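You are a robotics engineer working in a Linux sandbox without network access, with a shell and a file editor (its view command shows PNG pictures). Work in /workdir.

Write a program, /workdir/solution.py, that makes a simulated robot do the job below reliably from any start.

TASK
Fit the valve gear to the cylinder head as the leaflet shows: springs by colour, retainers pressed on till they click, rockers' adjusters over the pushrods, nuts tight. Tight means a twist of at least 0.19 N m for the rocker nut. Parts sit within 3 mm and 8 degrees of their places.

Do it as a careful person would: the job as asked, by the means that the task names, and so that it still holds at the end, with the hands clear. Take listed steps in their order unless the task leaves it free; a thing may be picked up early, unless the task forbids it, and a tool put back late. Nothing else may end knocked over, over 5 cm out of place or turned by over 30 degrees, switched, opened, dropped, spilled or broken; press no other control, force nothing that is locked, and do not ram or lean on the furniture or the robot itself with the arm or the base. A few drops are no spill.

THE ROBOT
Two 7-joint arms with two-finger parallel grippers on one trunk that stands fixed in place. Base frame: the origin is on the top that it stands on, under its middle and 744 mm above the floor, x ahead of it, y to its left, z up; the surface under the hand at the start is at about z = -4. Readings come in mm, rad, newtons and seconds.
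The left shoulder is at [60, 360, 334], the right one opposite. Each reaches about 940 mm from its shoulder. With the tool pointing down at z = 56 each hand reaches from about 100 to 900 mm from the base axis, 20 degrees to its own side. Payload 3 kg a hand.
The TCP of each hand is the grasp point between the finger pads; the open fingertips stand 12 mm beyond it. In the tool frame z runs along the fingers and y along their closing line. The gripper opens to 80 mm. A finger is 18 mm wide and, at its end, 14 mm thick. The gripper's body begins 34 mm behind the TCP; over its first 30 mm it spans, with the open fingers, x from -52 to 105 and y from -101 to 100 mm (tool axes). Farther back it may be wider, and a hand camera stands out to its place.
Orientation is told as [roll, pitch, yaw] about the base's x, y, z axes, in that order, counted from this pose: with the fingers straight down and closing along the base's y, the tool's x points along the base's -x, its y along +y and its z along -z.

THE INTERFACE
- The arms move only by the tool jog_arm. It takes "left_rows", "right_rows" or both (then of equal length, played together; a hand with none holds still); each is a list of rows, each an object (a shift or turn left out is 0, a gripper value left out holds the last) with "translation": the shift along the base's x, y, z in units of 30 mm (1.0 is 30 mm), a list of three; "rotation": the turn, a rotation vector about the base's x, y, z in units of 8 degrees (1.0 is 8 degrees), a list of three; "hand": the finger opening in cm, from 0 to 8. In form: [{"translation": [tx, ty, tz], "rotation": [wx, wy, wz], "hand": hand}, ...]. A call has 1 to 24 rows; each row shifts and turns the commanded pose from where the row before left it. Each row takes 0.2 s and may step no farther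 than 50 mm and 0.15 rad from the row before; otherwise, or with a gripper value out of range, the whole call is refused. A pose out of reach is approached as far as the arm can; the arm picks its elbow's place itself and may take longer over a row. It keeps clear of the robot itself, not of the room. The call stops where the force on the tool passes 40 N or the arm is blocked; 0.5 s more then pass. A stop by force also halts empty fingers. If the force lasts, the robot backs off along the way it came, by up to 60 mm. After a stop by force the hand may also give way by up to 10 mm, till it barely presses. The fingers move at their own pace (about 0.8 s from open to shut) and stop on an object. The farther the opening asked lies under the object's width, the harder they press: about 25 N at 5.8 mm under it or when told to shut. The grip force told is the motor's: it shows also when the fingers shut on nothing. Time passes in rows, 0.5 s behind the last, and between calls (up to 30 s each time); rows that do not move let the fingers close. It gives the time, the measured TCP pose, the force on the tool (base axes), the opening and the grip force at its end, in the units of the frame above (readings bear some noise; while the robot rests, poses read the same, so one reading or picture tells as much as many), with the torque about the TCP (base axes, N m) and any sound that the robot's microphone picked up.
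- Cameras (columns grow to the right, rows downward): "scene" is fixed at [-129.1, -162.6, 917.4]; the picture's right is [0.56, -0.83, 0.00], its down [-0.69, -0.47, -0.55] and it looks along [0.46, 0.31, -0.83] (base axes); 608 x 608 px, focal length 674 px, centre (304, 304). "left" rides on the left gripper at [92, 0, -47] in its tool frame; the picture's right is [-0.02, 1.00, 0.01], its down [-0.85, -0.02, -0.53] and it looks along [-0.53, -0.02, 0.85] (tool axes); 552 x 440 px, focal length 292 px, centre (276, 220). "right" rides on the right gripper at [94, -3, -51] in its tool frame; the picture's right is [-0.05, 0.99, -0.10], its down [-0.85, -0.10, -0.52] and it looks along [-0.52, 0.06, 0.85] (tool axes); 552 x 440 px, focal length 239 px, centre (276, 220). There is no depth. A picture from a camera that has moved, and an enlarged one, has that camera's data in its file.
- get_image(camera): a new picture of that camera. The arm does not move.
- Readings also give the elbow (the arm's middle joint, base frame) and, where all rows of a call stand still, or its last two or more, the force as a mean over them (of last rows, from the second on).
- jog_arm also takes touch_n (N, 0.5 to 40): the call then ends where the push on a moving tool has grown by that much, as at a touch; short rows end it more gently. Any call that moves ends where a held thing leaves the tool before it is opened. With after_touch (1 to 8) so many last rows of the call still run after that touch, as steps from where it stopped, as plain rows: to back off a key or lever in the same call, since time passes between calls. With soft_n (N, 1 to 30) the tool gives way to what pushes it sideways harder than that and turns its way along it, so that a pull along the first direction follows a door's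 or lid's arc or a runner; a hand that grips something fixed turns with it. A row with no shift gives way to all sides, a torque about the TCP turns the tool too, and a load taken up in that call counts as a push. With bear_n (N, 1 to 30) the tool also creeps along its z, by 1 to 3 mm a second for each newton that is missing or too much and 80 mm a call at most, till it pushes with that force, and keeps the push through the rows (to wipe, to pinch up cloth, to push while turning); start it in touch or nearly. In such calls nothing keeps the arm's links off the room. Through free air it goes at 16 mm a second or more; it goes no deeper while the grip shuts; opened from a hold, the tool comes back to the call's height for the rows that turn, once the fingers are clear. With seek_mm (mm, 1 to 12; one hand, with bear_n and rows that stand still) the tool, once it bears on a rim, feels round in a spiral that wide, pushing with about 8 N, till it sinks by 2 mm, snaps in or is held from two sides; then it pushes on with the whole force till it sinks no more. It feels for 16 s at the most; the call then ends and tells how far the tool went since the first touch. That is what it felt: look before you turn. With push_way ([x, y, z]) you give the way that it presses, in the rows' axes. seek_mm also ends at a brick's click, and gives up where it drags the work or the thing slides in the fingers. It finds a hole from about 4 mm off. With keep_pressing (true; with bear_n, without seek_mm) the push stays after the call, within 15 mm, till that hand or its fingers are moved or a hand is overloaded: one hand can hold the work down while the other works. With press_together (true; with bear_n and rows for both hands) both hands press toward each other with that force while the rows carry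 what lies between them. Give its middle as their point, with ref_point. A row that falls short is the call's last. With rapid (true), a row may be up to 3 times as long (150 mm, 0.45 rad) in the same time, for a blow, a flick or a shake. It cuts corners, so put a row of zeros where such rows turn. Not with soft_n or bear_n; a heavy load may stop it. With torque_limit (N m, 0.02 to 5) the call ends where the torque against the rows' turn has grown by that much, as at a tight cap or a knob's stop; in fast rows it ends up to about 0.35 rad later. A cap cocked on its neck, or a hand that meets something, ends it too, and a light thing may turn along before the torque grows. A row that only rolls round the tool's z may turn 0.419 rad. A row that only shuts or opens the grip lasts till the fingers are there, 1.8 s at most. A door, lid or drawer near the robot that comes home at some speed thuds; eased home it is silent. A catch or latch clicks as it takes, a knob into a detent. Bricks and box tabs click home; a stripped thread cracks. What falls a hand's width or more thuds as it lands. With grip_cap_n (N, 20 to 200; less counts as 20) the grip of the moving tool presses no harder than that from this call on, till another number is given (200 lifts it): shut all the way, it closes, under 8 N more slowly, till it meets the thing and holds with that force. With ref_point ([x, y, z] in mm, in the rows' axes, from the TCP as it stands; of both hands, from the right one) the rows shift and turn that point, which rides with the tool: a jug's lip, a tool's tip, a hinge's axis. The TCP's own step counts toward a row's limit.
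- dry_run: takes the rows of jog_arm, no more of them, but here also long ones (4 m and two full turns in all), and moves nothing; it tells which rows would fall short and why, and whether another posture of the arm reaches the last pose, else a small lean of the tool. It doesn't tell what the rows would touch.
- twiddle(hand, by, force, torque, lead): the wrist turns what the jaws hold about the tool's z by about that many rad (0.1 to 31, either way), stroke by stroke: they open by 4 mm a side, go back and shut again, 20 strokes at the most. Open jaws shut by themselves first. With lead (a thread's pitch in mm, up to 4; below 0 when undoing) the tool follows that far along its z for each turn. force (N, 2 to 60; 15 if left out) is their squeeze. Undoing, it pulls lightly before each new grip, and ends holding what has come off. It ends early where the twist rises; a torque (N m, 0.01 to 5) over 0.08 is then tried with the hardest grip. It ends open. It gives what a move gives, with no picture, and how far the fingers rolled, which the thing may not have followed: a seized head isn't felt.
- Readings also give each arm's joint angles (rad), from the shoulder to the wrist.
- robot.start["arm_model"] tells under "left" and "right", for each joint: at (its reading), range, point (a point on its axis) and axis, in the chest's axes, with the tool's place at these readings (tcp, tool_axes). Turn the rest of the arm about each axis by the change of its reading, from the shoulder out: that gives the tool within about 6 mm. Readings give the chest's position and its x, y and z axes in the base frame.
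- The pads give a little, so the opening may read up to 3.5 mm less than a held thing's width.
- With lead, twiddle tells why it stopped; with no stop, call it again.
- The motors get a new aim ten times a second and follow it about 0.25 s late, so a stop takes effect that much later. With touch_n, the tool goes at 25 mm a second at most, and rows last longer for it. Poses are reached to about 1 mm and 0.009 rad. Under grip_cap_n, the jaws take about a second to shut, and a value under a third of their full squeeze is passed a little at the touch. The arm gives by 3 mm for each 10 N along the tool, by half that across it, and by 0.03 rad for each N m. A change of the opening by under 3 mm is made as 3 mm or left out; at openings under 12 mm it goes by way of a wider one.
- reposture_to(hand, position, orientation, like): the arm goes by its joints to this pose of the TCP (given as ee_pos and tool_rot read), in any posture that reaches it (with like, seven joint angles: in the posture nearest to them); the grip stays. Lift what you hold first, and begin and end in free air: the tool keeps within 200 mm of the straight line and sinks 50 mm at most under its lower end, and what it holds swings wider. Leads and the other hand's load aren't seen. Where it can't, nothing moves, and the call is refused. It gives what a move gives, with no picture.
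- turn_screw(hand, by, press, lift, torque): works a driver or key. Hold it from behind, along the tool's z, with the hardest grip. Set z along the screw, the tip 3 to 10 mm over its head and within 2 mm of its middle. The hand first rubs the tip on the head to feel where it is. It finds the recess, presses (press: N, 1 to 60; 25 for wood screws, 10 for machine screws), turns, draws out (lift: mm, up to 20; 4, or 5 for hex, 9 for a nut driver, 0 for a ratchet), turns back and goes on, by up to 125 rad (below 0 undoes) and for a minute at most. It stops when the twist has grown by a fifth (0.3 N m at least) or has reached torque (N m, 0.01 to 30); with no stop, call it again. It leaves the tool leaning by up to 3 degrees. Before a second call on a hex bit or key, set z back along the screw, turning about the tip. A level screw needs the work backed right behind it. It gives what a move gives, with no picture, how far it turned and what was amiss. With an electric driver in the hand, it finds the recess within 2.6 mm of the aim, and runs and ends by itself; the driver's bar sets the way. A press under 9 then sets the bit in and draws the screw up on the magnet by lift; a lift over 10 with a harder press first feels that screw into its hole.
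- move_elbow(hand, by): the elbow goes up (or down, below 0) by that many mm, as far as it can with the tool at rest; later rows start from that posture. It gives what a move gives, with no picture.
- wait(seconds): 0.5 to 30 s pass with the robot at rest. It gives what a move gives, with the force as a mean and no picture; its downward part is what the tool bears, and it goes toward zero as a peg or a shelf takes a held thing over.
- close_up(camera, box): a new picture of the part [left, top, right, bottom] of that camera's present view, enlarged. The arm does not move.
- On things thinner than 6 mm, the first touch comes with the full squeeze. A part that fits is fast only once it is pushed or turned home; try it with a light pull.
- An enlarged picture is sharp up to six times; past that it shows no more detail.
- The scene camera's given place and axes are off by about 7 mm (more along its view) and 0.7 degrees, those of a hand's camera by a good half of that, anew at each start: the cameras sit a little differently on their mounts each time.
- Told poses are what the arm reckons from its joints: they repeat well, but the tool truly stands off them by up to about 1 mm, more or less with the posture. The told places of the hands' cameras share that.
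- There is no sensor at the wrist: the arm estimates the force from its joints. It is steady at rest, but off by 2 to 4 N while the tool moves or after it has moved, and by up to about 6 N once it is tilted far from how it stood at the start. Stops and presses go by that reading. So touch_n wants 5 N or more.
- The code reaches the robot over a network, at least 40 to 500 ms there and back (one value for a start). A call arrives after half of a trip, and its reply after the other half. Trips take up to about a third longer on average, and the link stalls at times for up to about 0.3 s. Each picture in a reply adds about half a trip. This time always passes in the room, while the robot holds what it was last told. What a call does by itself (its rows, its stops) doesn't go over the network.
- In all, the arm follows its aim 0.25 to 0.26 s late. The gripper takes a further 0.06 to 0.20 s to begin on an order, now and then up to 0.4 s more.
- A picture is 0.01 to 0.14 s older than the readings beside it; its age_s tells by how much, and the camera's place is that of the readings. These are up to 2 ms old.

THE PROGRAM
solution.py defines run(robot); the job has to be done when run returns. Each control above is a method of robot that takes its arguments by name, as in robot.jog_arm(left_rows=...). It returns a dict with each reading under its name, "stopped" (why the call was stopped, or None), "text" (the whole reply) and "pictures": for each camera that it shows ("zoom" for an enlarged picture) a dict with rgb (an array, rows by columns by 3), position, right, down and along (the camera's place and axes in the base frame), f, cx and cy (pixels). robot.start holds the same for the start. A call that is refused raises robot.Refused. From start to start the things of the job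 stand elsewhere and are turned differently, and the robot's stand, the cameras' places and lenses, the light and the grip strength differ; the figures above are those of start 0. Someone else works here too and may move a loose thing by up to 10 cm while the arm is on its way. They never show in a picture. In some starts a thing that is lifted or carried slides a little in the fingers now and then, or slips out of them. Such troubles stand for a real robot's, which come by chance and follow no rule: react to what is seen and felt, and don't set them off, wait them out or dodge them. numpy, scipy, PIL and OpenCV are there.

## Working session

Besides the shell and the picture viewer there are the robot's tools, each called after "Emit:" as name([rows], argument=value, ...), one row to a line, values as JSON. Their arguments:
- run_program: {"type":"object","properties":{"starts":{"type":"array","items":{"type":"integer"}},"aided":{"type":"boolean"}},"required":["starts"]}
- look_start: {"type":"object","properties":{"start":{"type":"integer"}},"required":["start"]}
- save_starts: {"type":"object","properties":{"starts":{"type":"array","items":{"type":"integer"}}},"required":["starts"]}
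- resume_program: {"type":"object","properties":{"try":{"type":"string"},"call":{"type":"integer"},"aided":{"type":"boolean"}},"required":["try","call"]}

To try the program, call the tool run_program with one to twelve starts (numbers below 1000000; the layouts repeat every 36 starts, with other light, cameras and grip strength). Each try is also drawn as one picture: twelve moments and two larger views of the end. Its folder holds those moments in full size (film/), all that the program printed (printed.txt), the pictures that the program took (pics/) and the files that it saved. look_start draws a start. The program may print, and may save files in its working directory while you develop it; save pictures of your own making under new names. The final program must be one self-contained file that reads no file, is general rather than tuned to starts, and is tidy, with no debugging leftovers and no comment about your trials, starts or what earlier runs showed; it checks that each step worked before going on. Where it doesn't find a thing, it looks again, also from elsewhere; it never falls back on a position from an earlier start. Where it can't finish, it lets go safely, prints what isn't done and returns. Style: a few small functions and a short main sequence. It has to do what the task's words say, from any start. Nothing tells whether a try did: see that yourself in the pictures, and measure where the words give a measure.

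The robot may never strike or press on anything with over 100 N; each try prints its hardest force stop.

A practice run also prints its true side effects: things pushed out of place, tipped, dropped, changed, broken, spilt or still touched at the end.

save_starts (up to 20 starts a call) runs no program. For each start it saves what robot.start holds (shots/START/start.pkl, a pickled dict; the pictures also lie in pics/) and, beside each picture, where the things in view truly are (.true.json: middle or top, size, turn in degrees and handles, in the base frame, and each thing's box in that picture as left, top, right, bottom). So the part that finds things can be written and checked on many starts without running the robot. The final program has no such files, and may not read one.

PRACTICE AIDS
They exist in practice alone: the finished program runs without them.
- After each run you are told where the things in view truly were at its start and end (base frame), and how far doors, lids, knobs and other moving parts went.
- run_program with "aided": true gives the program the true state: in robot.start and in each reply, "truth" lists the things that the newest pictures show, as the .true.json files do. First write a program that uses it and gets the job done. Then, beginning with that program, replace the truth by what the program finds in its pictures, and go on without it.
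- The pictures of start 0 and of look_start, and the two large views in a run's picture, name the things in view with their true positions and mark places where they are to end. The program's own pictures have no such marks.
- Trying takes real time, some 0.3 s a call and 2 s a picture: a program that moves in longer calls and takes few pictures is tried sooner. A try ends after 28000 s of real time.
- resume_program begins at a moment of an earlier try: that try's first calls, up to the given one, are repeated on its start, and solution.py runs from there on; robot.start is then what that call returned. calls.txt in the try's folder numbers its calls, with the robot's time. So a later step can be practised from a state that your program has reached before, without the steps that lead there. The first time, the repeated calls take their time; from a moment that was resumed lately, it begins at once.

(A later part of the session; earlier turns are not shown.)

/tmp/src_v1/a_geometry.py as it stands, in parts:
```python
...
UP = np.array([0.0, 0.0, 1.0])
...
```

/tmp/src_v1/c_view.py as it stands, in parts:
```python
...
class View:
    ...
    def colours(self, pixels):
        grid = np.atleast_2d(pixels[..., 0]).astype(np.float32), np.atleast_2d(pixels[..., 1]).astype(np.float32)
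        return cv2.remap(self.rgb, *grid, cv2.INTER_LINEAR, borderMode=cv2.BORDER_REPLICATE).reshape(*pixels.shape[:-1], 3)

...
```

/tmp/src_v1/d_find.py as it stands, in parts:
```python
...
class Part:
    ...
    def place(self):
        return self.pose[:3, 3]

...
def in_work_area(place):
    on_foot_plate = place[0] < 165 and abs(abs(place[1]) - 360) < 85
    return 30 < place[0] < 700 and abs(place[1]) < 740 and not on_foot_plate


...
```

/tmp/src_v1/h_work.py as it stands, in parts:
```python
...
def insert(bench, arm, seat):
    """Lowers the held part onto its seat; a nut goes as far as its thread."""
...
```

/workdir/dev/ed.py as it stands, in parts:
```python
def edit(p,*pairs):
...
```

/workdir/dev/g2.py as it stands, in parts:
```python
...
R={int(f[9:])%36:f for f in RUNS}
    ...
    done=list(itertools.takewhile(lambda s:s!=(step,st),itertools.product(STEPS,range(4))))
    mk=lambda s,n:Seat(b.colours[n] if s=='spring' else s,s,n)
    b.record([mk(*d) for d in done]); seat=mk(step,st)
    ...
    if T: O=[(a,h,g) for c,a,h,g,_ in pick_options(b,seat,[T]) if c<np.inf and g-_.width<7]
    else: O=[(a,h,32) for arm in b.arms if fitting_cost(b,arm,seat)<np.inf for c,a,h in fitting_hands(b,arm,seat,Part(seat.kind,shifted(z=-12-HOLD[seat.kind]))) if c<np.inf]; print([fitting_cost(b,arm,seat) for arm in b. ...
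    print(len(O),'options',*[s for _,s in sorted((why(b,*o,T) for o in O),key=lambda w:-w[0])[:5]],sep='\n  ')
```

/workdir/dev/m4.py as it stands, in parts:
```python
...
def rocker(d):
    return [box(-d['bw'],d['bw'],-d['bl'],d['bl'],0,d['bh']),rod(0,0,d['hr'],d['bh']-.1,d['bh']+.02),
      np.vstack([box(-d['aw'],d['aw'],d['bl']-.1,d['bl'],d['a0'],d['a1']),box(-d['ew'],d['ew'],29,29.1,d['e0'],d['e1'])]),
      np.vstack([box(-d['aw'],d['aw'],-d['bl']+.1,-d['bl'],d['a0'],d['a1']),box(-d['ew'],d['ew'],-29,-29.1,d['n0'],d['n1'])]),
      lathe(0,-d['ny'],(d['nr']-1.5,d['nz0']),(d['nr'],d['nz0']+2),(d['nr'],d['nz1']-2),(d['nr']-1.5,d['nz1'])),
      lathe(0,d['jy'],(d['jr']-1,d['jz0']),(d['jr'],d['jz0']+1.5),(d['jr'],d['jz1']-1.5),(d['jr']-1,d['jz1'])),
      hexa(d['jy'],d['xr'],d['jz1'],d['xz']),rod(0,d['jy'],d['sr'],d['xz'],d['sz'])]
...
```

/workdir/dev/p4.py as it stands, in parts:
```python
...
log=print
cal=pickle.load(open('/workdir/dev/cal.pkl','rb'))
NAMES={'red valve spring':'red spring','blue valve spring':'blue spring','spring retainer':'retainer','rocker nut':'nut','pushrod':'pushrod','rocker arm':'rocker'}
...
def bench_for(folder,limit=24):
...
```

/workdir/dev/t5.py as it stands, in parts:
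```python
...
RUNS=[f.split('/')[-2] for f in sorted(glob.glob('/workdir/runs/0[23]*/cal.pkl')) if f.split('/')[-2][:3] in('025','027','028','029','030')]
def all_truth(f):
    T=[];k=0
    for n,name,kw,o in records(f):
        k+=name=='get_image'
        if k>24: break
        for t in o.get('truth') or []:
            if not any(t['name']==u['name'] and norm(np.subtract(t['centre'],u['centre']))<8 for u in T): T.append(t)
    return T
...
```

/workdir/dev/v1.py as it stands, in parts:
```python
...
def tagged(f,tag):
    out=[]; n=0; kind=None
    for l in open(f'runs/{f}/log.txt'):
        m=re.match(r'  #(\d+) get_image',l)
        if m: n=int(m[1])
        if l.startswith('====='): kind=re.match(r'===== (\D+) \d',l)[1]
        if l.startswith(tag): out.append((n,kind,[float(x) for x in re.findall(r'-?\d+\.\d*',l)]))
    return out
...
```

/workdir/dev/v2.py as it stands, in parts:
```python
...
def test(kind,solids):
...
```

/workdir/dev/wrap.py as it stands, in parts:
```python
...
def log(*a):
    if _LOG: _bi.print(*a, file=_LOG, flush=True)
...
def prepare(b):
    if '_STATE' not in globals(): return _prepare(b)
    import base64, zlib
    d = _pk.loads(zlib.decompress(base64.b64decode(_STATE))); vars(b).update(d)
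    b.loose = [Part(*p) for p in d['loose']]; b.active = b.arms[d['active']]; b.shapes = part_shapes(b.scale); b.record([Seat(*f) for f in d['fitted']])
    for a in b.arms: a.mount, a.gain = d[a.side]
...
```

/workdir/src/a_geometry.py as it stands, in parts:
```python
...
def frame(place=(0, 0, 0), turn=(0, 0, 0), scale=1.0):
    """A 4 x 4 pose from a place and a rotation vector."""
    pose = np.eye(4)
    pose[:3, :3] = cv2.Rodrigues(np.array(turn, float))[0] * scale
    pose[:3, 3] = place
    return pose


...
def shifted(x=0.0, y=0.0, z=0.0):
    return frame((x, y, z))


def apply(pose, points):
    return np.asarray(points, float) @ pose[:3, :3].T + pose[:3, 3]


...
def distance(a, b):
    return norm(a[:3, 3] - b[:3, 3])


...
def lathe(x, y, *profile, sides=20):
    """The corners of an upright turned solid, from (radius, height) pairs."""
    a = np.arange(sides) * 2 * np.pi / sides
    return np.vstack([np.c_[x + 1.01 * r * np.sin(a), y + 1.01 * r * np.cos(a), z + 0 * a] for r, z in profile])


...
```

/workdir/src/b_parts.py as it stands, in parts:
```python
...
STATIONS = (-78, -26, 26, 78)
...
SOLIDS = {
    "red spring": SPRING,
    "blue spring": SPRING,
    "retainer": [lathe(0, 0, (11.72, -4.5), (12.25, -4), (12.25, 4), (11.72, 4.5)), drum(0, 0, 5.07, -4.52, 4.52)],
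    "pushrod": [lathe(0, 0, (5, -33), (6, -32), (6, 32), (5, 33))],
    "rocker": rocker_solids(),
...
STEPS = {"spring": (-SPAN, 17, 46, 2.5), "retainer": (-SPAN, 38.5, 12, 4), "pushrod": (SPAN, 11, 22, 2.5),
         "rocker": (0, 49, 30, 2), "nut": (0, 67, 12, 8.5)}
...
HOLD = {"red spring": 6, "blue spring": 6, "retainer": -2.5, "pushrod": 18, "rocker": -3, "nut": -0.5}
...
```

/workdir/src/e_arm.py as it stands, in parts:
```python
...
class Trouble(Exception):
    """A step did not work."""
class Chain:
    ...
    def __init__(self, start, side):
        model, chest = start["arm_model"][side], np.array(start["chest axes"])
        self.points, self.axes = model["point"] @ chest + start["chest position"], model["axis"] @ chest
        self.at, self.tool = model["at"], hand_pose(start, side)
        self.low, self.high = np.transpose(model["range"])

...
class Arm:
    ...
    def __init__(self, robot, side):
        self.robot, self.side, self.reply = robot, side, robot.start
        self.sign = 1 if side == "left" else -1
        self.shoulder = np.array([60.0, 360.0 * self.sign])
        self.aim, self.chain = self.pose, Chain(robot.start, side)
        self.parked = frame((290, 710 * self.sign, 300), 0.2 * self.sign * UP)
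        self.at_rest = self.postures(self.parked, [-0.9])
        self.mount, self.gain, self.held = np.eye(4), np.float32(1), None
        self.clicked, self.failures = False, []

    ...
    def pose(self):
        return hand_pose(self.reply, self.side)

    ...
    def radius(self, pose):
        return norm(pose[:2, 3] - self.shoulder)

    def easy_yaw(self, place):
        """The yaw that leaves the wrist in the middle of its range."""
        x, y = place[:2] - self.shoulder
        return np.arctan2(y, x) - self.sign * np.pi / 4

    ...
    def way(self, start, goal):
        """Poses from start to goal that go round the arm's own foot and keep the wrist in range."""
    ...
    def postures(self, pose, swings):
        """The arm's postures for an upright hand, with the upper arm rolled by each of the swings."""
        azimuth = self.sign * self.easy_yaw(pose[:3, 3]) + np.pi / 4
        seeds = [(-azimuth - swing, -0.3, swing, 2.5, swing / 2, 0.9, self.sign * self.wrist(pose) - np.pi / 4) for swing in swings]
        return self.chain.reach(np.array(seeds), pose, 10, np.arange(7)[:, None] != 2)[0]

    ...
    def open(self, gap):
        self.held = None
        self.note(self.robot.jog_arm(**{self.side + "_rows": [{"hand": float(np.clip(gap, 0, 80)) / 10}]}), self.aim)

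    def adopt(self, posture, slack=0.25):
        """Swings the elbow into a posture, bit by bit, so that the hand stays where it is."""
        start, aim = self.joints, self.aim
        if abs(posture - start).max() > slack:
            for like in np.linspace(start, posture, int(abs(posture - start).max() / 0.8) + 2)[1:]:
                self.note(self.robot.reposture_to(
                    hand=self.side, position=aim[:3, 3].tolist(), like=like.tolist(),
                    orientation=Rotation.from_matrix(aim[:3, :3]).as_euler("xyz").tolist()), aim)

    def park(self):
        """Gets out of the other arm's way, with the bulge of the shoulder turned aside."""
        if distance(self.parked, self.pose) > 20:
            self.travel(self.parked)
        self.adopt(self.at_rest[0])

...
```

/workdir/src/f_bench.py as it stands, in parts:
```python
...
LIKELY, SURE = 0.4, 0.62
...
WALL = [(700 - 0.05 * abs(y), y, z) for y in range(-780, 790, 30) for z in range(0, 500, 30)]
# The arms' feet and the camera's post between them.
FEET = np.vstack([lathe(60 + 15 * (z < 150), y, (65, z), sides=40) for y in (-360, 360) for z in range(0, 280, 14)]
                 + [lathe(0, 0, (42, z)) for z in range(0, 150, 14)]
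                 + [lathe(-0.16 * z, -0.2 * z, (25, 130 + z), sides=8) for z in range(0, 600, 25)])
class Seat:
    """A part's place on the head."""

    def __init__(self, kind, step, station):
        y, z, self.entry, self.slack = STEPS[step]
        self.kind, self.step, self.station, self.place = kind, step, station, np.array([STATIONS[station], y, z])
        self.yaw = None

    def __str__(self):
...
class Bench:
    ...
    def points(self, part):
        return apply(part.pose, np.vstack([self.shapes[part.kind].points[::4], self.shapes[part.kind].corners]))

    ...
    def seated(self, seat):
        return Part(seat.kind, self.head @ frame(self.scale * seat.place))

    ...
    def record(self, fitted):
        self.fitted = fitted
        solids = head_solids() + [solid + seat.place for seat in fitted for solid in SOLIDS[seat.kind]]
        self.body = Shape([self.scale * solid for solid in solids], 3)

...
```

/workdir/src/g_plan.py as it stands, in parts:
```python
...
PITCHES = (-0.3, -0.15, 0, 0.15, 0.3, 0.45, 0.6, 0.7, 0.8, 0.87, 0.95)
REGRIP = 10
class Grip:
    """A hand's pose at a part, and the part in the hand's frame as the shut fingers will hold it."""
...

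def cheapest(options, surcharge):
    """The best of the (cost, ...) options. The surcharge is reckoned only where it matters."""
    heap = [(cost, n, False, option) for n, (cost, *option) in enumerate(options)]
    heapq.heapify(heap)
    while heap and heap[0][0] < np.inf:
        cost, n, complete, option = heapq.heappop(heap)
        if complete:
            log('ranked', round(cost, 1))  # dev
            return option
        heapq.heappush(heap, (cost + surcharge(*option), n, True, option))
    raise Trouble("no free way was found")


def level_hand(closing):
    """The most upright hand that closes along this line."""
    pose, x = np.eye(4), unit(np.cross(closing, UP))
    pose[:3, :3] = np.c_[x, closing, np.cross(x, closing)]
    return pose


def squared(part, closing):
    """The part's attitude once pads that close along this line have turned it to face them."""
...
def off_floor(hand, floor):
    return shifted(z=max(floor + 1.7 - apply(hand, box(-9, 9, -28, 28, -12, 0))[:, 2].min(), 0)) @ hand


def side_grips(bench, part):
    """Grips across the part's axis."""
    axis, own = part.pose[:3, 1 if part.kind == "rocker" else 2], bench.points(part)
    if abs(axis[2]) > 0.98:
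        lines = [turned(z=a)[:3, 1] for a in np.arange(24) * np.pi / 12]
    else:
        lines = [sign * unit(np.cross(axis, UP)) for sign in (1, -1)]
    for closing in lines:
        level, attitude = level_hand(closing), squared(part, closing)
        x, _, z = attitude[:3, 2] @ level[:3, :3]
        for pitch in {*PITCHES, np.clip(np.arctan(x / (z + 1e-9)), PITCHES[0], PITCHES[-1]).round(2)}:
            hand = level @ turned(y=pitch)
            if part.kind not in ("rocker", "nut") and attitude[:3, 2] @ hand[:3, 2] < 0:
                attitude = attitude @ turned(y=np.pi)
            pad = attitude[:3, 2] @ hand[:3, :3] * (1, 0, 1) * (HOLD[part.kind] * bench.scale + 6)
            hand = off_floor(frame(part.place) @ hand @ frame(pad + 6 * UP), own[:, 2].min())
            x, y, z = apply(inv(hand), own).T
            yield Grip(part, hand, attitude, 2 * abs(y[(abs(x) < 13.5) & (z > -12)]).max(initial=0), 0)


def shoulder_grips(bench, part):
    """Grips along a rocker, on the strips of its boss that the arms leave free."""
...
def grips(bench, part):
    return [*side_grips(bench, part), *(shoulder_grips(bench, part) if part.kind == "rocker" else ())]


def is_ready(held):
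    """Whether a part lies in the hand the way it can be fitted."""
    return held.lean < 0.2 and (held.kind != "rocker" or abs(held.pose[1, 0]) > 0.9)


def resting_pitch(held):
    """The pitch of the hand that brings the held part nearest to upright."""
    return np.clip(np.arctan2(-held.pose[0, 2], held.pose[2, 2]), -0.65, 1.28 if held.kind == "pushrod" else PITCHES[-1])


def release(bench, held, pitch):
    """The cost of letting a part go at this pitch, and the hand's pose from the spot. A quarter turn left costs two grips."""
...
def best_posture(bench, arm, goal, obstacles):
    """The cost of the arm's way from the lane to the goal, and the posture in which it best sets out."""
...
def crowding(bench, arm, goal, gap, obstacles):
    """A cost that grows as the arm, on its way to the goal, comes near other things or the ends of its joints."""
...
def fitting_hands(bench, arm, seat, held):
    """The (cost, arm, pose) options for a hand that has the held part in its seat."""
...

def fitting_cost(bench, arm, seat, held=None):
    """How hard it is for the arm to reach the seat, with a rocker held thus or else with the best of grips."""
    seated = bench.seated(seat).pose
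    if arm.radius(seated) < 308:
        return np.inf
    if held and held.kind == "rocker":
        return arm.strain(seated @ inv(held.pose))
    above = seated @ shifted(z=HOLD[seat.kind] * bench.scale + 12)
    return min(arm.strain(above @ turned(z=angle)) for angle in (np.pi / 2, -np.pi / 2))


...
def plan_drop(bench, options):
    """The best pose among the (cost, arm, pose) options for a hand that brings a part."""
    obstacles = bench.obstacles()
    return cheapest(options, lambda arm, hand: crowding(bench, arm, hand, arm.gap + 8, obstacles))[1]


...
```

View /workdir/view/t.png

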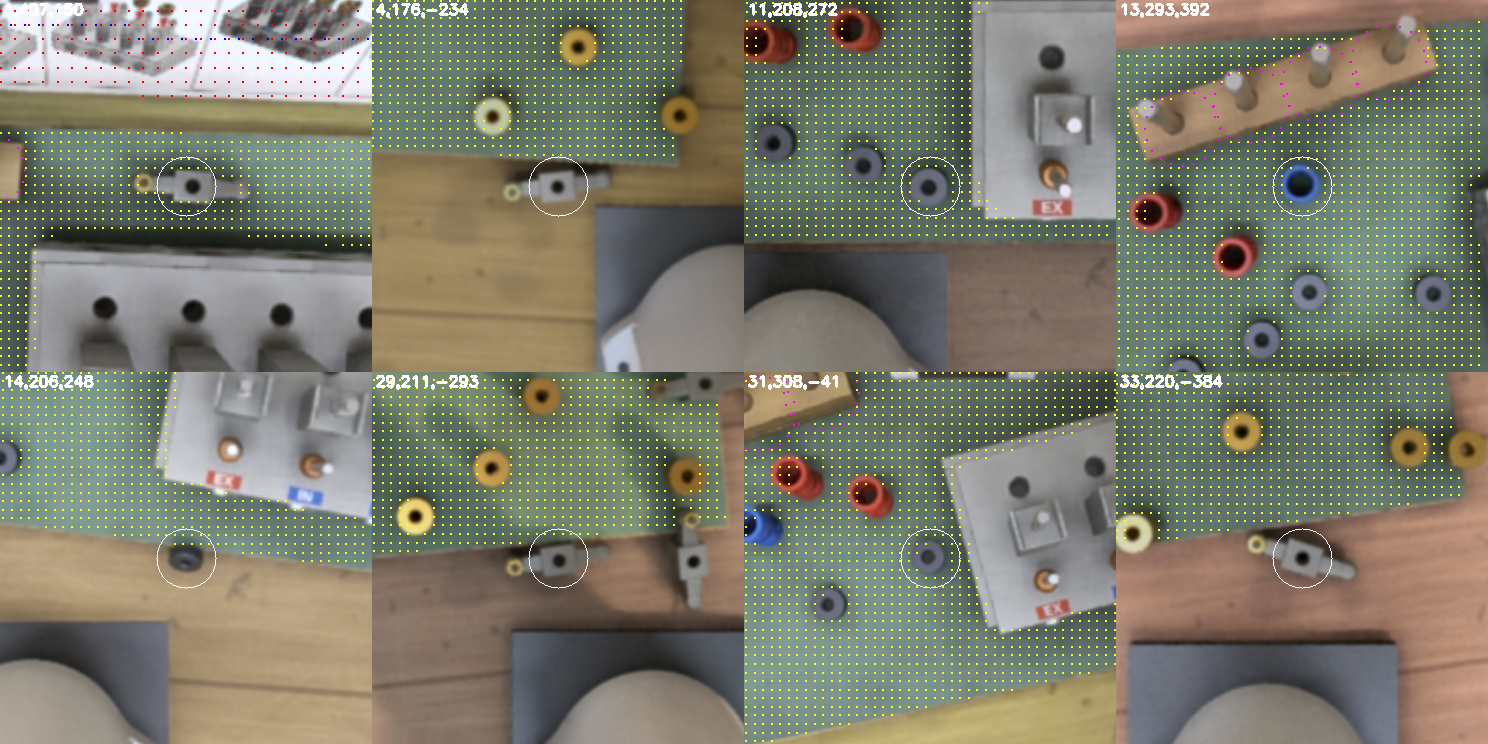

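```bash
cd /workdir; cp -r src dev/src_bak2; cat > /tmp/e.py <<'EOF'
import sys; sys.path.insert(0,'/workdir/dev')
from ed import edit
edit('d_find.py',("abs(abs(place[1]) - 360) < 85","abs(abs(place[1]) - 360) < 100"))
edit('e_arm.py',("self.postures(self.parked, [-0.9])","self.postures(self.parked, [-1.4])"),
 ("int(abs(posture - start).max() / 0.8) + 2","int(abs(posture - start).max() / step) + 2"),
 ("def adopt(self, posture, slack=0.25):","def adopt(self, posture, slack=0.25, step=0.4):"),
 ("self.adopt(self.at_rest[0])","self.adopt(self.at_rest[0], 0.1, 0.8)"))
edit('f_bench.py',
 ("# The arms' feet and the camera's post between them.","# The arms' feet, their plates and the camera's post between them."),
 ("                 + [lathe(0, 0, (42, z))","                 + [[(x, y, 0), (x, -y, 0)] for x in range(40, 161, 8) for y in range(260, 461, 8)]\n                 + [lathe(0, 0, (42, z))"),
 ("        self.yaw = None\n","        self.yaw, self.costs, self.rests = None, {}, []\n"))
edit('g_plan.py',
 (("def cheapest(","def level_hand"),'''def cheapest(options, surcharge):
    """The best of the (cost, ...) options, or an endless cost alone. The surcharge is reckoned only where it matters."""
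    heap = [(cost, n, False, option) for n, (cost, *option) in enumerate(options)]
    heapq.heapify(heap)
    while heap and heap[0][0] < np.inf:
        cost, n, complete, option = heapq.heappop(heap)
        if complete:
            return cost, *option
        heapq.heappush(heap, (cost + surcharge(*option), n, True, option))
    return np.inf,


def chosen(plan):
    log('ranked', round(plan[0], 1))  # dev
    if plan[0] == np.inf:
        raise Trouble("no free way was found")
    return plan[1:]


'''),
 ('''            x, y, z = apply(inv(hand), own).T
            yield Grip(part, hand, attitude, 2 * abs(y[(abs(x) < 13.5) & (z > -12)]).max(initial=0), 0)
''','''            x, y, z = apply(inv(hand), own).T
            width = 2 * abs(y[(abs(x) < 13.5) & (z > -12)]).max(initial=0)
            yield Grip(part, hand, attitude, width, 0)
            yield Grip(part, off_floor(hand, top - 6.7), attitude, width, 6 + 6 * abs(pitch))
'''),
 ('''    """Grips across the part's axis."""
    axis, own = part.pose[:3, 1 if part.kind == "rocker" else 2], bench.points(part)
''','''    """Grips across the part's axis, deep ones and shallow ones."""
    axis, own = part.pose[:3, 1 if part.kind == "rocker" else 2], bench.points(part)
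    top = apply(part.pose, bench.shapes[part.kind].solids[0])[:, 2].max()
'''),
 ('''    return np.clip(np.arctan2(-held.pose[0, 2], held.pose[2, 2]), -0.65, 1.28 if held.kind == "pushrod" else PITCHES[-1])''',
  '''    return np.clip(np.arctan2(-held.pose[0, 2], held.pose[2, 2]), *((-0.7, 1.28) if held.kind == "pushrod" else (-0.4, 0.95)))'''),
 (("def fitting_cost(",None),'''def plan_drop(bench, options, gap):
    """The best of the (cost, arm, pose) options for a hand that brings a part."""
    obstacles = bench.obstacles()
    return cheapest(options, lambda arm, hand: crowding(bench, arm, hand, gap + 8, obstacles))


def rate_seat(bench, seat):
    """Notes how hard it is for each arm to fit the part, for each way round that it can hold a rocker."""
    for arm, angle in itertools.product(bench.arms, (np.pi / 2, -np.pi / 2) if seat.step == "rocker" else [0]):
        held = Part(seat.kind, frame(-(HOLD[seat.kind] * bench.scale + 12) * UP, -angle * UP))
        options = fitting_hands(bench, arm, seat, held) if arm.radius(bench.seated(seat).pose) > 308 else []
        seat.costs[arm, angle] = plan_drop(bench, options, np.ptp(bench.shapes[seat.kind].corners[:, 0]))[0]


def fitting_cost(arm, seat, held):
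    angle = -np.copysign(np.pi / 2, held.pose[1, 0]) * (seat.step == "rocker")
    return seat.costs.get((arm, angle), np.inf) + 25 * held.lean if is_ready(held) else np.inf


def handover_cost(seat):
    return REGRIP + min(seat.costs.values(), default=0)


def pick_options(bench, seat, parts):
    for part in parts:
        for grip in grips(bench, part):
            pitches = resting_pitch(grip.held), np.arcsin(-grip.hand[2, 0])
            indirect = handover_cost(seat) + min(release(bench, grip.held, pitch)[0] for pitch in pitches)
            for arm in bench.arms:
                cost = grip.cost + arm.strain(grip.hand) + (arm is not bench.active) + 10 * max(SURE - part.merit, 0)
                cost += min(fitting_cost(arm, seat, grip.held), indirect)
                yield from ((cost + 9 / margin, arm, grip.hand, grip.width + margin, grip) for margin in (6, 12))


def plan_pick(bench, seat, parts):
    """The cost, the arm, its pose, the opening and the grip with which to take one of the parts for this seat."""
    obstacles = {part: bench.obstacles(part) for part in parts if part.kind == seat.kind}
    return cheapest(pick_options(bench, seat, obstacles),
                    lambda arm, hand, gap, grip: crowding(bench, arm, hand, gap, obstacles[grip.part]))


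def hemmed_in(bench, seats):
    """The loose parts that will be much harder to take once these seats are filled, each with a seat of its kind."""
    later = copy.copy(bench)
    later.record(bench.fitted + seats)
    for part in bench.loose:
        seat = Seat(part.kind, 0)
        if seat.step != seats[0].step and distance(part.pose, bench.head) < 240:
            cost = plan_pick(later, seat, [part])[0]
            if cost > REGRIP + 8 and cost > plan_pick(bench, seat, [part])[0] + 8:
                yield seat, part


def free_spots(bench, seat):
    """Roomy places on the mat, with their costs."""
    spots = bench.mat[cKDTree(bench.mat).query_ball_point(bench.mat, 25, return_length=True) > 53]
    spots = spots[np.unique((spots / 25).round(), axis=0, return_index=True)[1]]
    room = cKDTree(np.vstack([bench.obstacles().data, bench.cloths])[:, :2]).query(spots[:, :2])[0]
    room -= norm(bench.shapes[seat.kind].corners[:, :2], axis=1).max()
    return [(120 / free + 3 * sum(norm(spot - used) < 50 for used in seat.rests), spot) for free, spot in zip(room, spots) if free > 5]


def onward_cost(bench, seat, spot, yaw):
    """How hard it is to bring a part that stands at this spot to its seat."""
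    def strain(arm, angle):
        return arm.strain(frame(spot + 20 * UP, (yaw + angle if angle else arm.easy_yaw(spot)) * UP))

    return min((cost + 3 * strain(*way) + 2 * (way[0] is not bench.active) for way, cost in seat.costs.items()), default=0)


def resting_hands(bench, arm, seat):
    """The (cost, arm, pose) options for a hand that stands the held part on the mat."""
    yaw = np.arctan2(-arm.held.pose[0, 1], arm.held.pose[1, 1])
    stands = [(cost + onward_cost(bench, seat, spot, yaw + angle) + arm.strain(frame(spot, angle * UP)), frame(spot, angle * UP))
              for cost, spot in free_spots(bench, seat) for angle in np.arange(12) * np.pi / 6]
    for pitch in {*PITCHES, resting_pitch(arm.held)}:
        risk, hand = release(bench, arm.held, pitch)
        for cost, stand in heapq.nsmallest(250, stands, key=lambda option: option[0]):
            yield cost + risk + arm.strain(stand @ hand), arm, stand @ hand


'''))
edit('f_bench.py',('''    def __init__(self, kind, step, station):
        y, z, self.entry, self.slack = STEPS[step]
        self.kind, self.step, self.station, self.place = kind, step, station, np.array([STATIONS[station], y, z])
''','''    def __init__(self, kind, station):
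        self.kind, self.step, self.station = kind, kind.split()[-1], station
        y, z, self.entry, self.slack = STEPS[self.step]
        self.place = np.array([STATIONS[station], y, z])
'''))
EOF
python3 /tmp/e.py
sed -i "s/b.record(\[Seat(\*f) for f in d\['fitted'\]\])/b.record([Seat(f[0], f[2]) for f in d['fitted']])/" dev/wrap.py
cat > dev/g1.py <<'EOF'
from t5 import *
import p4, multiprocessing as mp
p4.log=lambda *a:0
def rest(b,arm,seat):
    pl=plan_drop(b,resting_hands(b,arm,seat),arm.gap); g=chosen(pl)[1]; k=seat.kind
    q=Part(k,g@arm.held.pose); up=frame(q.place)@squared(q,UP); up=shifted(z=b.board-apply(up,b.shapes[k].corners)[:,2].min())@up
    b.loose.append(Part(k,up,.7)); seat.rests.append(q.place); return f'REST {q.place.round()} {q.lean:.2f} c {pl[0]:.1f}'
def take(b,seat,parts):
    pl=plan_pick(b,seat,parts); arm,goal,gap,grip=chosen(pl); p=grip.part; b.swaps+=arm is not b.active; b.active=arm; q=best_posture(b,arm,goal,b.obstacles(p))[1]
    b.loose.remove(p); arm.held=grip.held; arm.reply=dict(arm.reply,**{arm.side+'_finger_gap':grip.width-1})
    return arm,pl[0]-min(seat.costs.values(),default=0),f'{seat} {arm.side[0]} {p.place.round()} lean {p.lean:.2f} tilt {np.arccos(min(1,goal[2,2])):.2f} q3 {q[2]:.1f} gap {gap:.0f} gc {grip.cost:.1f} held {grip.held.place.round(1)} {grip.held.lean:.2f} c {pl[0]:.1f}'
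def sim(b,out):
    rests=b.swaps=0
    for step in STEPS:
      seats=[Seat(b.colours[st] if step=='spring' else step,st) for st in range(4)]
      for seat,part in list(hemmed_in(b,seats)):
        arm,c,s=take(b,seat,[part]); out.append(f'EARLY before {step}: {s} {rest(b,arm,seat)}')
      for seat in seats:
        rate_seat(b,seat); ok=False
        for it in range(6):
            t0=time.time()
            try:
                arm,c,s=take(b,seat,b.loose)
                if fitting_cost(arm,seat,arm.held)<handover_cost(seat):
                    pl=plan_drop(b,fitting_hands(b,arm,seat,arm.held),arm.gap)
                    if c>25 or pl[0]>14 or V: out.append(f'{s} FIT {pl[0]:.1f} t{time.time()-t0:.1f}')
                    if pl[0]<np.inf: ok=True; break
                r=rest(b,arm,seat); rests+=1
                if V or it>1 or c>38 or time.time()-t0>12: out.append(f'{s} {r} t{time.time()-t0:.1f}')
            except Trouble as e: break
        if not ok: out.append(f'{seat} TROUBLE {np.array(list(seat.costs.values()))} {[np.r_[p.place.round(),p.lean] for p in b.loose if p.kind==seat.kind]} t{time.time()-t0:.1f}')
        b.record(b.fitted+[seat])
    return f'rests {rests} swaps {b.swaps}'
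def stocked(f):
    b,_,T=bench_for(f,0); d=pickle.load(open(f"runs/{f}/stock.pkl","rb")); vars(b).update(d); b.loose=[Part(*p) for p in d['loose']]; b.active=b.arms[0]; return b
def one(f):
    out=[]; t0=time.time(); s=sim(stocked(f),out); return '\n   '.join([f'{f} L{int(f[9:])%36} {s} t{time.time()-t0:.0f}']+out)
V='-v' in sys.argv
if __name__=='__main__':
    A=[a for a in sys.argv[1:] if a!='-v']; R={int(f[9:])%36:f for f in RUNS if (not A or str(int(f[9:])%36) in A)}
    with mp.Pool(2) as P:
        for s in P.imap(one,[R[k] for k in sorted(R)]): print(s,flush=True)
EOF
sed -i "s/mk=lambda s,n:Seat(b.colours\[n\] if s=='spring' else s,s,n)/mk=lambda s,n:Seat(b.colours[n] if s=='spring' else s,n)/; s/ if fitting_cost(b,arm,seat)<np.inf//; s/; print(\[fitting_cost(b,arm,seat) for arm in b.arms\])//" dev/g2.py
export OMP_NUM_THREADS=1 OPENBLAS_NUM_THREADS=1; time python3 dev/g1.py 1 3 4 11 13 14 15 26 29 31 33 34 2>&1 | cut -c1-220
```

```text
027_start1 L1 rests 5 swaps 14 t81
   EARLY before pushrod: rocker 1 l [407. 150.  14.] lean 0.03 tilt 0.15 q3 0.0 gap 37 gc 9.1 held [-16.2  -0.1  -8.6] 0.16 c 22.2 REST [ 414. -206.   14.] 0.00 c 3.7
025_start39 L3 rests 3 swaps 12 t68
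028_start40 L4 rests 2 swaps 6 t61
028_start47 L11 rests 5 swaps 12 t94
   red spring 4 l [306. 377.  29.] lean 0.00 tilt 0.15 q3 1.4 gap 37 gc 0.2 held [  1.9   0.  -18.3] 0.15 c 14.9 FIT inf t0.6
028_start49 L13 rests 10 swaps 14 t113
   rocker 4 r [ 166. -269.    2.] lean 3.04 tilt 0.71 q3 0.0 gap 36 gc 6.3 held [  2.8   0.  -17.1] 2.44 c 61.5 REST [ 414. -134.   18.] 2.04 c 42.6 t6.5
028_start50 L14 rests 5 swaps 12 t83
   nut 4 TROUBLE [5.96 5.64] [] t0.0
028_start51 L15 rests 3 swaps 5 t85
   rocker 4 r [ 553. -358.    8.] lean 1.55 tilt 0.02 q3 0.0 gap 37 gc 4.9 held [ -0.7  -0.  -18.2] 1.55 c 51.4 REST [ 492. -362.   23.] 1.15 c 38.8 t4.3
030_start62 L26 rests 5 swaps 12 t79
   rocker 4 r [ 523. -362.    5.] lean 1.46 tilt 0.63 q3 0.0 gap 36 gc 5.8 held [  0.   -0.  -17.4] 2.06 c 53.2 REST [216.  64.  16.] 1.26 c 41.1 t10.7
030_start65 L29 rests 5 swaps 7 t94
030_start67 L31 rests 4 swaps 5 t98
   rocker 4 l [ 225. -282.    7.] lean 1.57 tilt 0.30 q3 0.7 gap 34 gc 5.0 held [  1.4   0.  -17.1] 1.87 c 55.6 REST [240.  64.  23.] 1.07 c 38.5 t10.3
030_start69 L33 rests 3 swaps 8 t70
   rocker 4 TROUBLE [7.53 7.18  inf  inf] [array([ 220.  , -384.  ,    1.  ,    0.09])] t0.3
030_start70 L34 rests 1 swaps 5 t53
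real	8m11.395s
user	16m10.026s
sys	0m0.913s
```

```bash
cd /workdir; export OMP_NUM_THREADS=1 OPENBLAS_NUM_THREADS=1; python3 dev/g2.py 33,rocker,4,220,-384 4,rocker,4,176,-234 29,rocker,4,211,-293 11,retainer,4,208,272 14,retainer,4,206,248 13,spring,3,293,392 | cut -c1-200; grep -h -A0 "rocker" runs/030_start69/log.txt | head; python3 - <<'EOF'
import sys; sys.path.insert(0,'dev')
from t5 import *
for f in ('030_start69','030_start65','028_start40'):
    print([(t['centre'],t['tilt']) for t in all_truth(f) if t['name']=='rocker arm'])
EOF
```

```text
== 33,rocker,4,220,-384 030_start69 head [ 303.76 -105.73   49.03] -1.51 s 1.02 board 2 [ 220.31 -383.95    0.83] seat [ 308.27 -185.23   99.05] [599, 304]
38
  options
  right z [0.21 0.69 0.7 ] y [-0.96  0.29  0.  ] gap 28 room 0.0 FEET at 0 | swing 0.0 joint 9
  right z [0.21 0.69 0.7 ] y [-0.96  0.29  0.  ] gap 28 room 0.0 FEET at 0 | swing 0.0 joint 1
  right z [0.22 0.73 0.64] y [-0.96  0.29  0.  ] gap 28 room 0.0 FEET at 0 | swing 0.0 joint 21
  right z [0.22 0.73 0.64] y [-0.96  0.29  0.  ] gap 28 room 0.0 FEET at 0 | swing 0.0 joint 14
  right z [0.24 0.78 0.58] y [-0.96  0.29  0.  ] gap 28 room 0.0 FEET at 0 | swing 0.0 joint 28
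== 4,rocker,4,176,-234 028_start40 head [291.78  71.39  53.61] -1.6 s 0.98 board 9 [ 175.6  -233.75    7.2 ] seat [289.91  -4.71 101.44] [431, 423]
241
  options
  left z [-0.05  0.43  0.9 ] y [-0.99 -0.12  0.  ] gap 30 room 6.3 mat at 0 | swing 1.4 other 19
  right z [-0.08  0.71  0.7 ] y [-0.99 -0.12  0.  ] gap 30 room 6.3 mat at 0 | swing -0.7 joint 34
  left z [-0.03  0.29  0.96] y [0.99 0.12 0.  ] gap 30 room 6.2 mat at 0 | swing 0.0 other 19
  left z [-0.03  0.29  0.96] y [-0.99 -0.12  0.  ] gap 30 room 6.2 mat at 0 | swing 0.0 other 19
  right z [-0.09  0.76  0.64] y [-0.99 -0.12  0.  ] gap 30 room 6.2 mat at 0 | swing -0.7 joint 36
== 29,rocker,4,211,-293 030_start65 head [333.57 -64.15  49.48] 0.26 s 0.97 board 5 [ 210.56 -292.72    1.55] seat [406.49 -44.51  96.91] [533, 469]
172
  options
  right z [-0.11  0.71  0.7 ] y [-0.99 -0.16  0.  ] gap 26 room 3.0 mat at 0 | swing 0.0 joint 10
  right z [-0.12  0.75  0.64] y [-0.99 -0.16  0.  ] gap 26 room 2.5 mat at 0 | swing 0.0 joint 23
  left z [0.15 0.04 0.99] y [ 0.16 -0.99  0.02] gap 29 room 6.6 nut[ 323. -279.] at 0 | swing 1.4 other 2
  left z [-0.    0.02  1.  ] y [ 0.16 -0.99  0.02] gap 29 room 7.7 FEET at 0 | swing 1.4 other 2
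  left z [-0.    0.02  1.  ] y [ 0.16 -0.99  0.02] gap 29 room 7.0 FEET at 0 | swing 1.4 other 1
== 11,retainer,4,208,272 028_start47 head [260.71 109.53  60.11] -1.57 s 1.07 board 11 [208.49 271.92  15.31] seat [226.53  26.2  101.24] [373, 421]
610
  options
  right z [0. 0. 1.] y [ 1. -0.  0.] gap 32 room 9.0 FEET at 0 | swing 1.4 other 25
  right z [0. 0. 1.] y [ 1. -0.  0.] gap 32 room 7.5 head at 0 | swing 1.4 other 25
  right z [-0.   -0.15  0.99] y [ 1. -0.  0.] gap 32 room 0.9 head at 0 | swing 1.4 other 28
  right z [-0.   -0.15  0.99] y [ 1. -0.  0.] gap 32 room 0.1 head at 0 | swing 1.4 other 28
  right z [0. 0. 1.] y [-0.5  -0.87  0.  ] gap 32 room 0.0 head at 0 | swing 1.4 other 25
== 14,retainer,4,206,248 028_start50 head [297.92 138.35  54.76] -1.76 s 0.97 board 10 [206.01 248.13   9.42] seat [253.01  70.03  92.1 ] [348, 471]
62
  options
  right z [0. 0. 1.] y [0.15 0.99 0.  ] gap 30 room 9.0 mat at 0 | swing 0.7 other 34
  right z [ 0.15 -0.02  0.99] y [0.15 0.99 0.  ] gap 30 room 6.6 head at 0 | swing 0.7 other 35
  right z [0. 0. 1.] y [0.15 0.99 0.  ] gap 30 room 5.5 mat at 0 | swing 0.7 other 34
  right z [-0.15  0.02  0.99] y [0.15 0.99 0.  ] gap 30 room 6.3 FEET at 0 | swing 0.7 other 1
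  right z [-0.15  0.02  0.99] y [0.15 0.99 0.  ] gap 30 room 4.9 mat at 0 | swing 0.7 other 1
== 13,spring,3,293,392 028_start49 head [253.03 142.99  50.84] -1.34 s 1.01 board 4 [293.34 392.15  21.96] seat [227.52 110.19  67.97] [301, 499]
322
  options
  left z [0.11 0.42 0.9 ] y [-0.97  0.26  0.  ] gap 30 room 3.7 pushrod[349. 428.] at 0 | swing 0.7 joint 10
  left z [ 0.4  -0.4   0.83] y [0.71 0.71 0.  ] gap 30 room 2.6 pushrod[349. 428.] at 0 | swing -0.7 joint 37
  left z [ 0.31 -0.31  0.9 ] y [0.71 0.71 0.  ] gap 30 room 2.1 pushrod[349. 428.] at 0 | swing -0.7 joint 21
  left z [ 0.22 -0.38  0.9 ] y [0.87 0.5  0.  ] gap 30 room 1.4 pushrod[365. 380.] at 0 | swing -0.7 joint 10
  left z [ 0.29 -0.08  0.96] y [0.26 0.97 0.  ] gap 30 room 1.3 pushrod[365. 380.] at 0 | swing -0.7 joint 7
found rocker 93 4 [0.79 0.77 0.75 0.72]
--
   rocker [ 220.3  -383.95    0.82] lean 0.09 merit 0.79 
   rocker [ 382.84 -419.05   11.57] lean 0.05 merit 0.77 
   rocker [ 521.09 -349.22    1.46] lean 0.13 merit 0.75 
   rocker [ 471.48 -443.1    11.81] lean 0.05 merit 0.72 
[([520.0, -349.0, 4.0], 7), ([220.0, -384.0, 2.0], 0), ([383.0, -419.0, 14.0], 0), ([471.0, -443.0, 14.0], 0)]
[([459.0, -331.0, 16.0], 0), ([211.0, -384.0, 7.0], 11), ([331.0, -388.0, 16.0], 0), ([211.0, -293.0, 5.0], 0)]
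[([426.0, 15.0, 20.0], 0), ([388.0, -172.0, 20.0], 0), ([177.0, -234.0, 8.0], 0), ([349.0, -351.0, 8.0], 0)]
```

```bash
cd /workdir; export OMP_NUM_THREADS=1 OPENBLAS_NUM_THREADS=1; cat > /tmp/v2b.py <<'EOF'
import sys; sys.path.insert(0,'/workdir/dev')
from v2 import *
for k in D: print(k,test(k,SOLIDS[k]))
S=collections.defaultdict(list)
for f in '031_start36 031_start44 031_start48 031_start50'.split():
    for n,kind,x in tagged(f,'held'): S[kind].append(max(x[6:8]))
for k in S: print(k,len(S[k]),np.sort(S[k])[:8],np.median(S[k]))
for tag,col in (('short',2),('top',2)):
  S=collections.defaultdict(list)
  for f in '031_start36 031_start44 031_start48 031_start50'.split():
    for n,kind,x in tagged(f,tag): S[kind].append(x[col])
  for k in S: print(tag,k,np.round(S[k],1))
EOF
python3 /tmp/v2b.py; cat dev/v1.py | head -30; grep -h confirm runs/031*/log.txt | awk '{print $2,$3,$(NF-2),$NF}' | sed 's/ [0-9] / /' | sort | tr '\n' ';'
```

```text
red spring n 23/23 sup 0.760 held [ -0.1   -0.03 -17.54] sd 0.93 err [ 0.76  0.01 -0.43 -1.37  0.02] sd [0.76 0.47 0.82 0.53 0.4 ]
retainer n 26/14 sup 0.744 held [-0.67 -0.05 -8.79] sd 0.67 err [ 0.66  0.1  -0.19 -0.15 -0.02] sd [0.37 0.35 0.86 1.04 0.48]
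pushrod n 14/14 sup 0.712 held [  0.89  -0.13 -28.98] sd 0.51 err [-0.04  0.56  0.61  1.14  0.21] sd [0.86 0.3  0.78 0.3  0.45]
nut n 12/4 sup 0.734 held [ -0.01  -0.06 -10.82] sd 0.69 err [ 0.24  0.51 -1.01  0.87 -0.68] sd [0.31 0.15 0.87 0.59 0.18]
blue spring n 18/18 sup 0.767 held [ -0.6   -0.02 -17.09] sd 0.65 err [ 0.33 -0.12 -0.38 -1.64 -0.03] sd [0.58 0.56 0.65 0.51 0.39]
red spring 35 [0.45 0.53 0.54 0.54 0.55 0.56 0.57 0.59] 0.71
blue spring 36 [0.46 0.51 0.55 0.56 0.59 0.62 0.64 0.66] 0.735
retainer 52 [0.05 0.16 0.16 0.25 0.25 0.29 0.33 0.5 ] 0.665
pushrod 16 [0.49 0.56 0.61 0.63 0.63 0.64 0.65 0.66] 0.66
rocker 17 [0.37 0.54 0.55 0.57 0.59 0.59 0.59 0.6 ] 0.61
nut 12 [0.62 0.63 0.64 0.69 0.69 0.73 0.75 0.76] 0.74
short red spring [-1.  -0.9 -0.6 -0.8 -1.4 -0.8  6.9 -0.9]
short blue spring [-0.7 -1.  -0.9 -1.1 -1.2 -1.2 -0.8 -1. ]
short retainer [ 8.6  0.3  3.1  8.7  9.8 11.5 10.6 10.   5.3  9.3 -1.2  8.4  8.3]
short pushrod [-0.   0.   0.   0.2]
short rocker [ 1.4 -0.7  0.2  0.8]
short nut [9.2 5.7 9. ]
top retainer [3.5 3.  1.3 0.1 2.1 8.1 1.6 1.7 2.2]
top nut [1.  1.2 1.  1.  1.  1.4 1.5 1.4 1.3 1.3 1.5 1.5]
from p4 import *
import re
def view_at(f,n,b=None,R=None):
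    b=b or bench_for(f,0)[0]; R=R or records(f); h=R[n][2]['camera']; last=[o for k,_,_,o in R[:n+1] if h+'_ee_pos' in o][-1]
    v=b.corrected(b.arms[h=='right'],View(with_rgb(R[n][3])['pictures'][h],hand_pose(last,h),last[h+'_finger_gap'])); v.truth=R[n][3].get('truth'); v.side=h; v.gap=last[h+'_finger_gap']; return b,v
def tagged(f,tag):
    out=[]; n=0; kind=None
    for l in open(f'runs/{f}/log.txt'):
        m=re.match(r'  #(\d+) get_image',l)
        if m: n=int(m[1])
        if l.startswith('====='): kind=re.match(r'===== (\D+) \d',l)[1]
        if l.startswith(tag): out.append((n,kind,[float(x) for x in re.findall(r'-?\d+\.\d*',l)]))
    return out
if __name__=='__main__':
    ims=[]
    for f,k in (('031_start48',1),('031_start44',7),('031_start36',1),('031_start50',1)):
        n,kind,x=[t for t in tagged(f,'held') if t[1]=='retainer'][k]; b,v=view_at(f,n); print(f,n,x)
        P=v.hand@frame(x[:3],(0,x[3],0)); a=draw(v,[(b.shapes[kind],P)],4,crop=14); ims.append(a)
    tile(ims,'view/t.png',2)
blue spring 0.78 0.09;blue spring 0.79 0.09;blue spring 0.79 0.1;blue spring 0.8 0.1;blue spring 0.81 0.07;blue spring 0.82 0.08;blue spring 0.86 0.11;blue spring 0.87 0.1;nut 0.81 0.36;nut 0.82 0.1;nut 0.82 0.3;pushrod 0.74 0.06;pushrod 0.76 0.4;pushrod 0.78 0.13;pushrod 0.8 0.08;red spring 0.79 0.05;red spring 0.79 0.06;red spring 0.81 0.06;red spring 0.82 0.15;red spring 0.84 0.07;red spring 0.86 0.09;red spring 0.88 0.1;red spring 0.88 0.14;retainer 0.27 0.23;retainer 0.29 0.25;retainer 0.3 0.23;retainer 0.31 0.25;retainer 0.36 0.28;retainer 0.44 0.31;retainer 0.57 0.28;retainer 0.6 0.32;retainer 0.61 0.3;retainer 0.65 0.04;retainer 0.68 0.32;retainer 0.7 0.34;retainer 0.72 0.34;retainer 0.73 0.34;rocker 0.67 0.12;rocker 0.7 0.21;rocker 0.71 0.24;rocker 0.71 0.24;
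```

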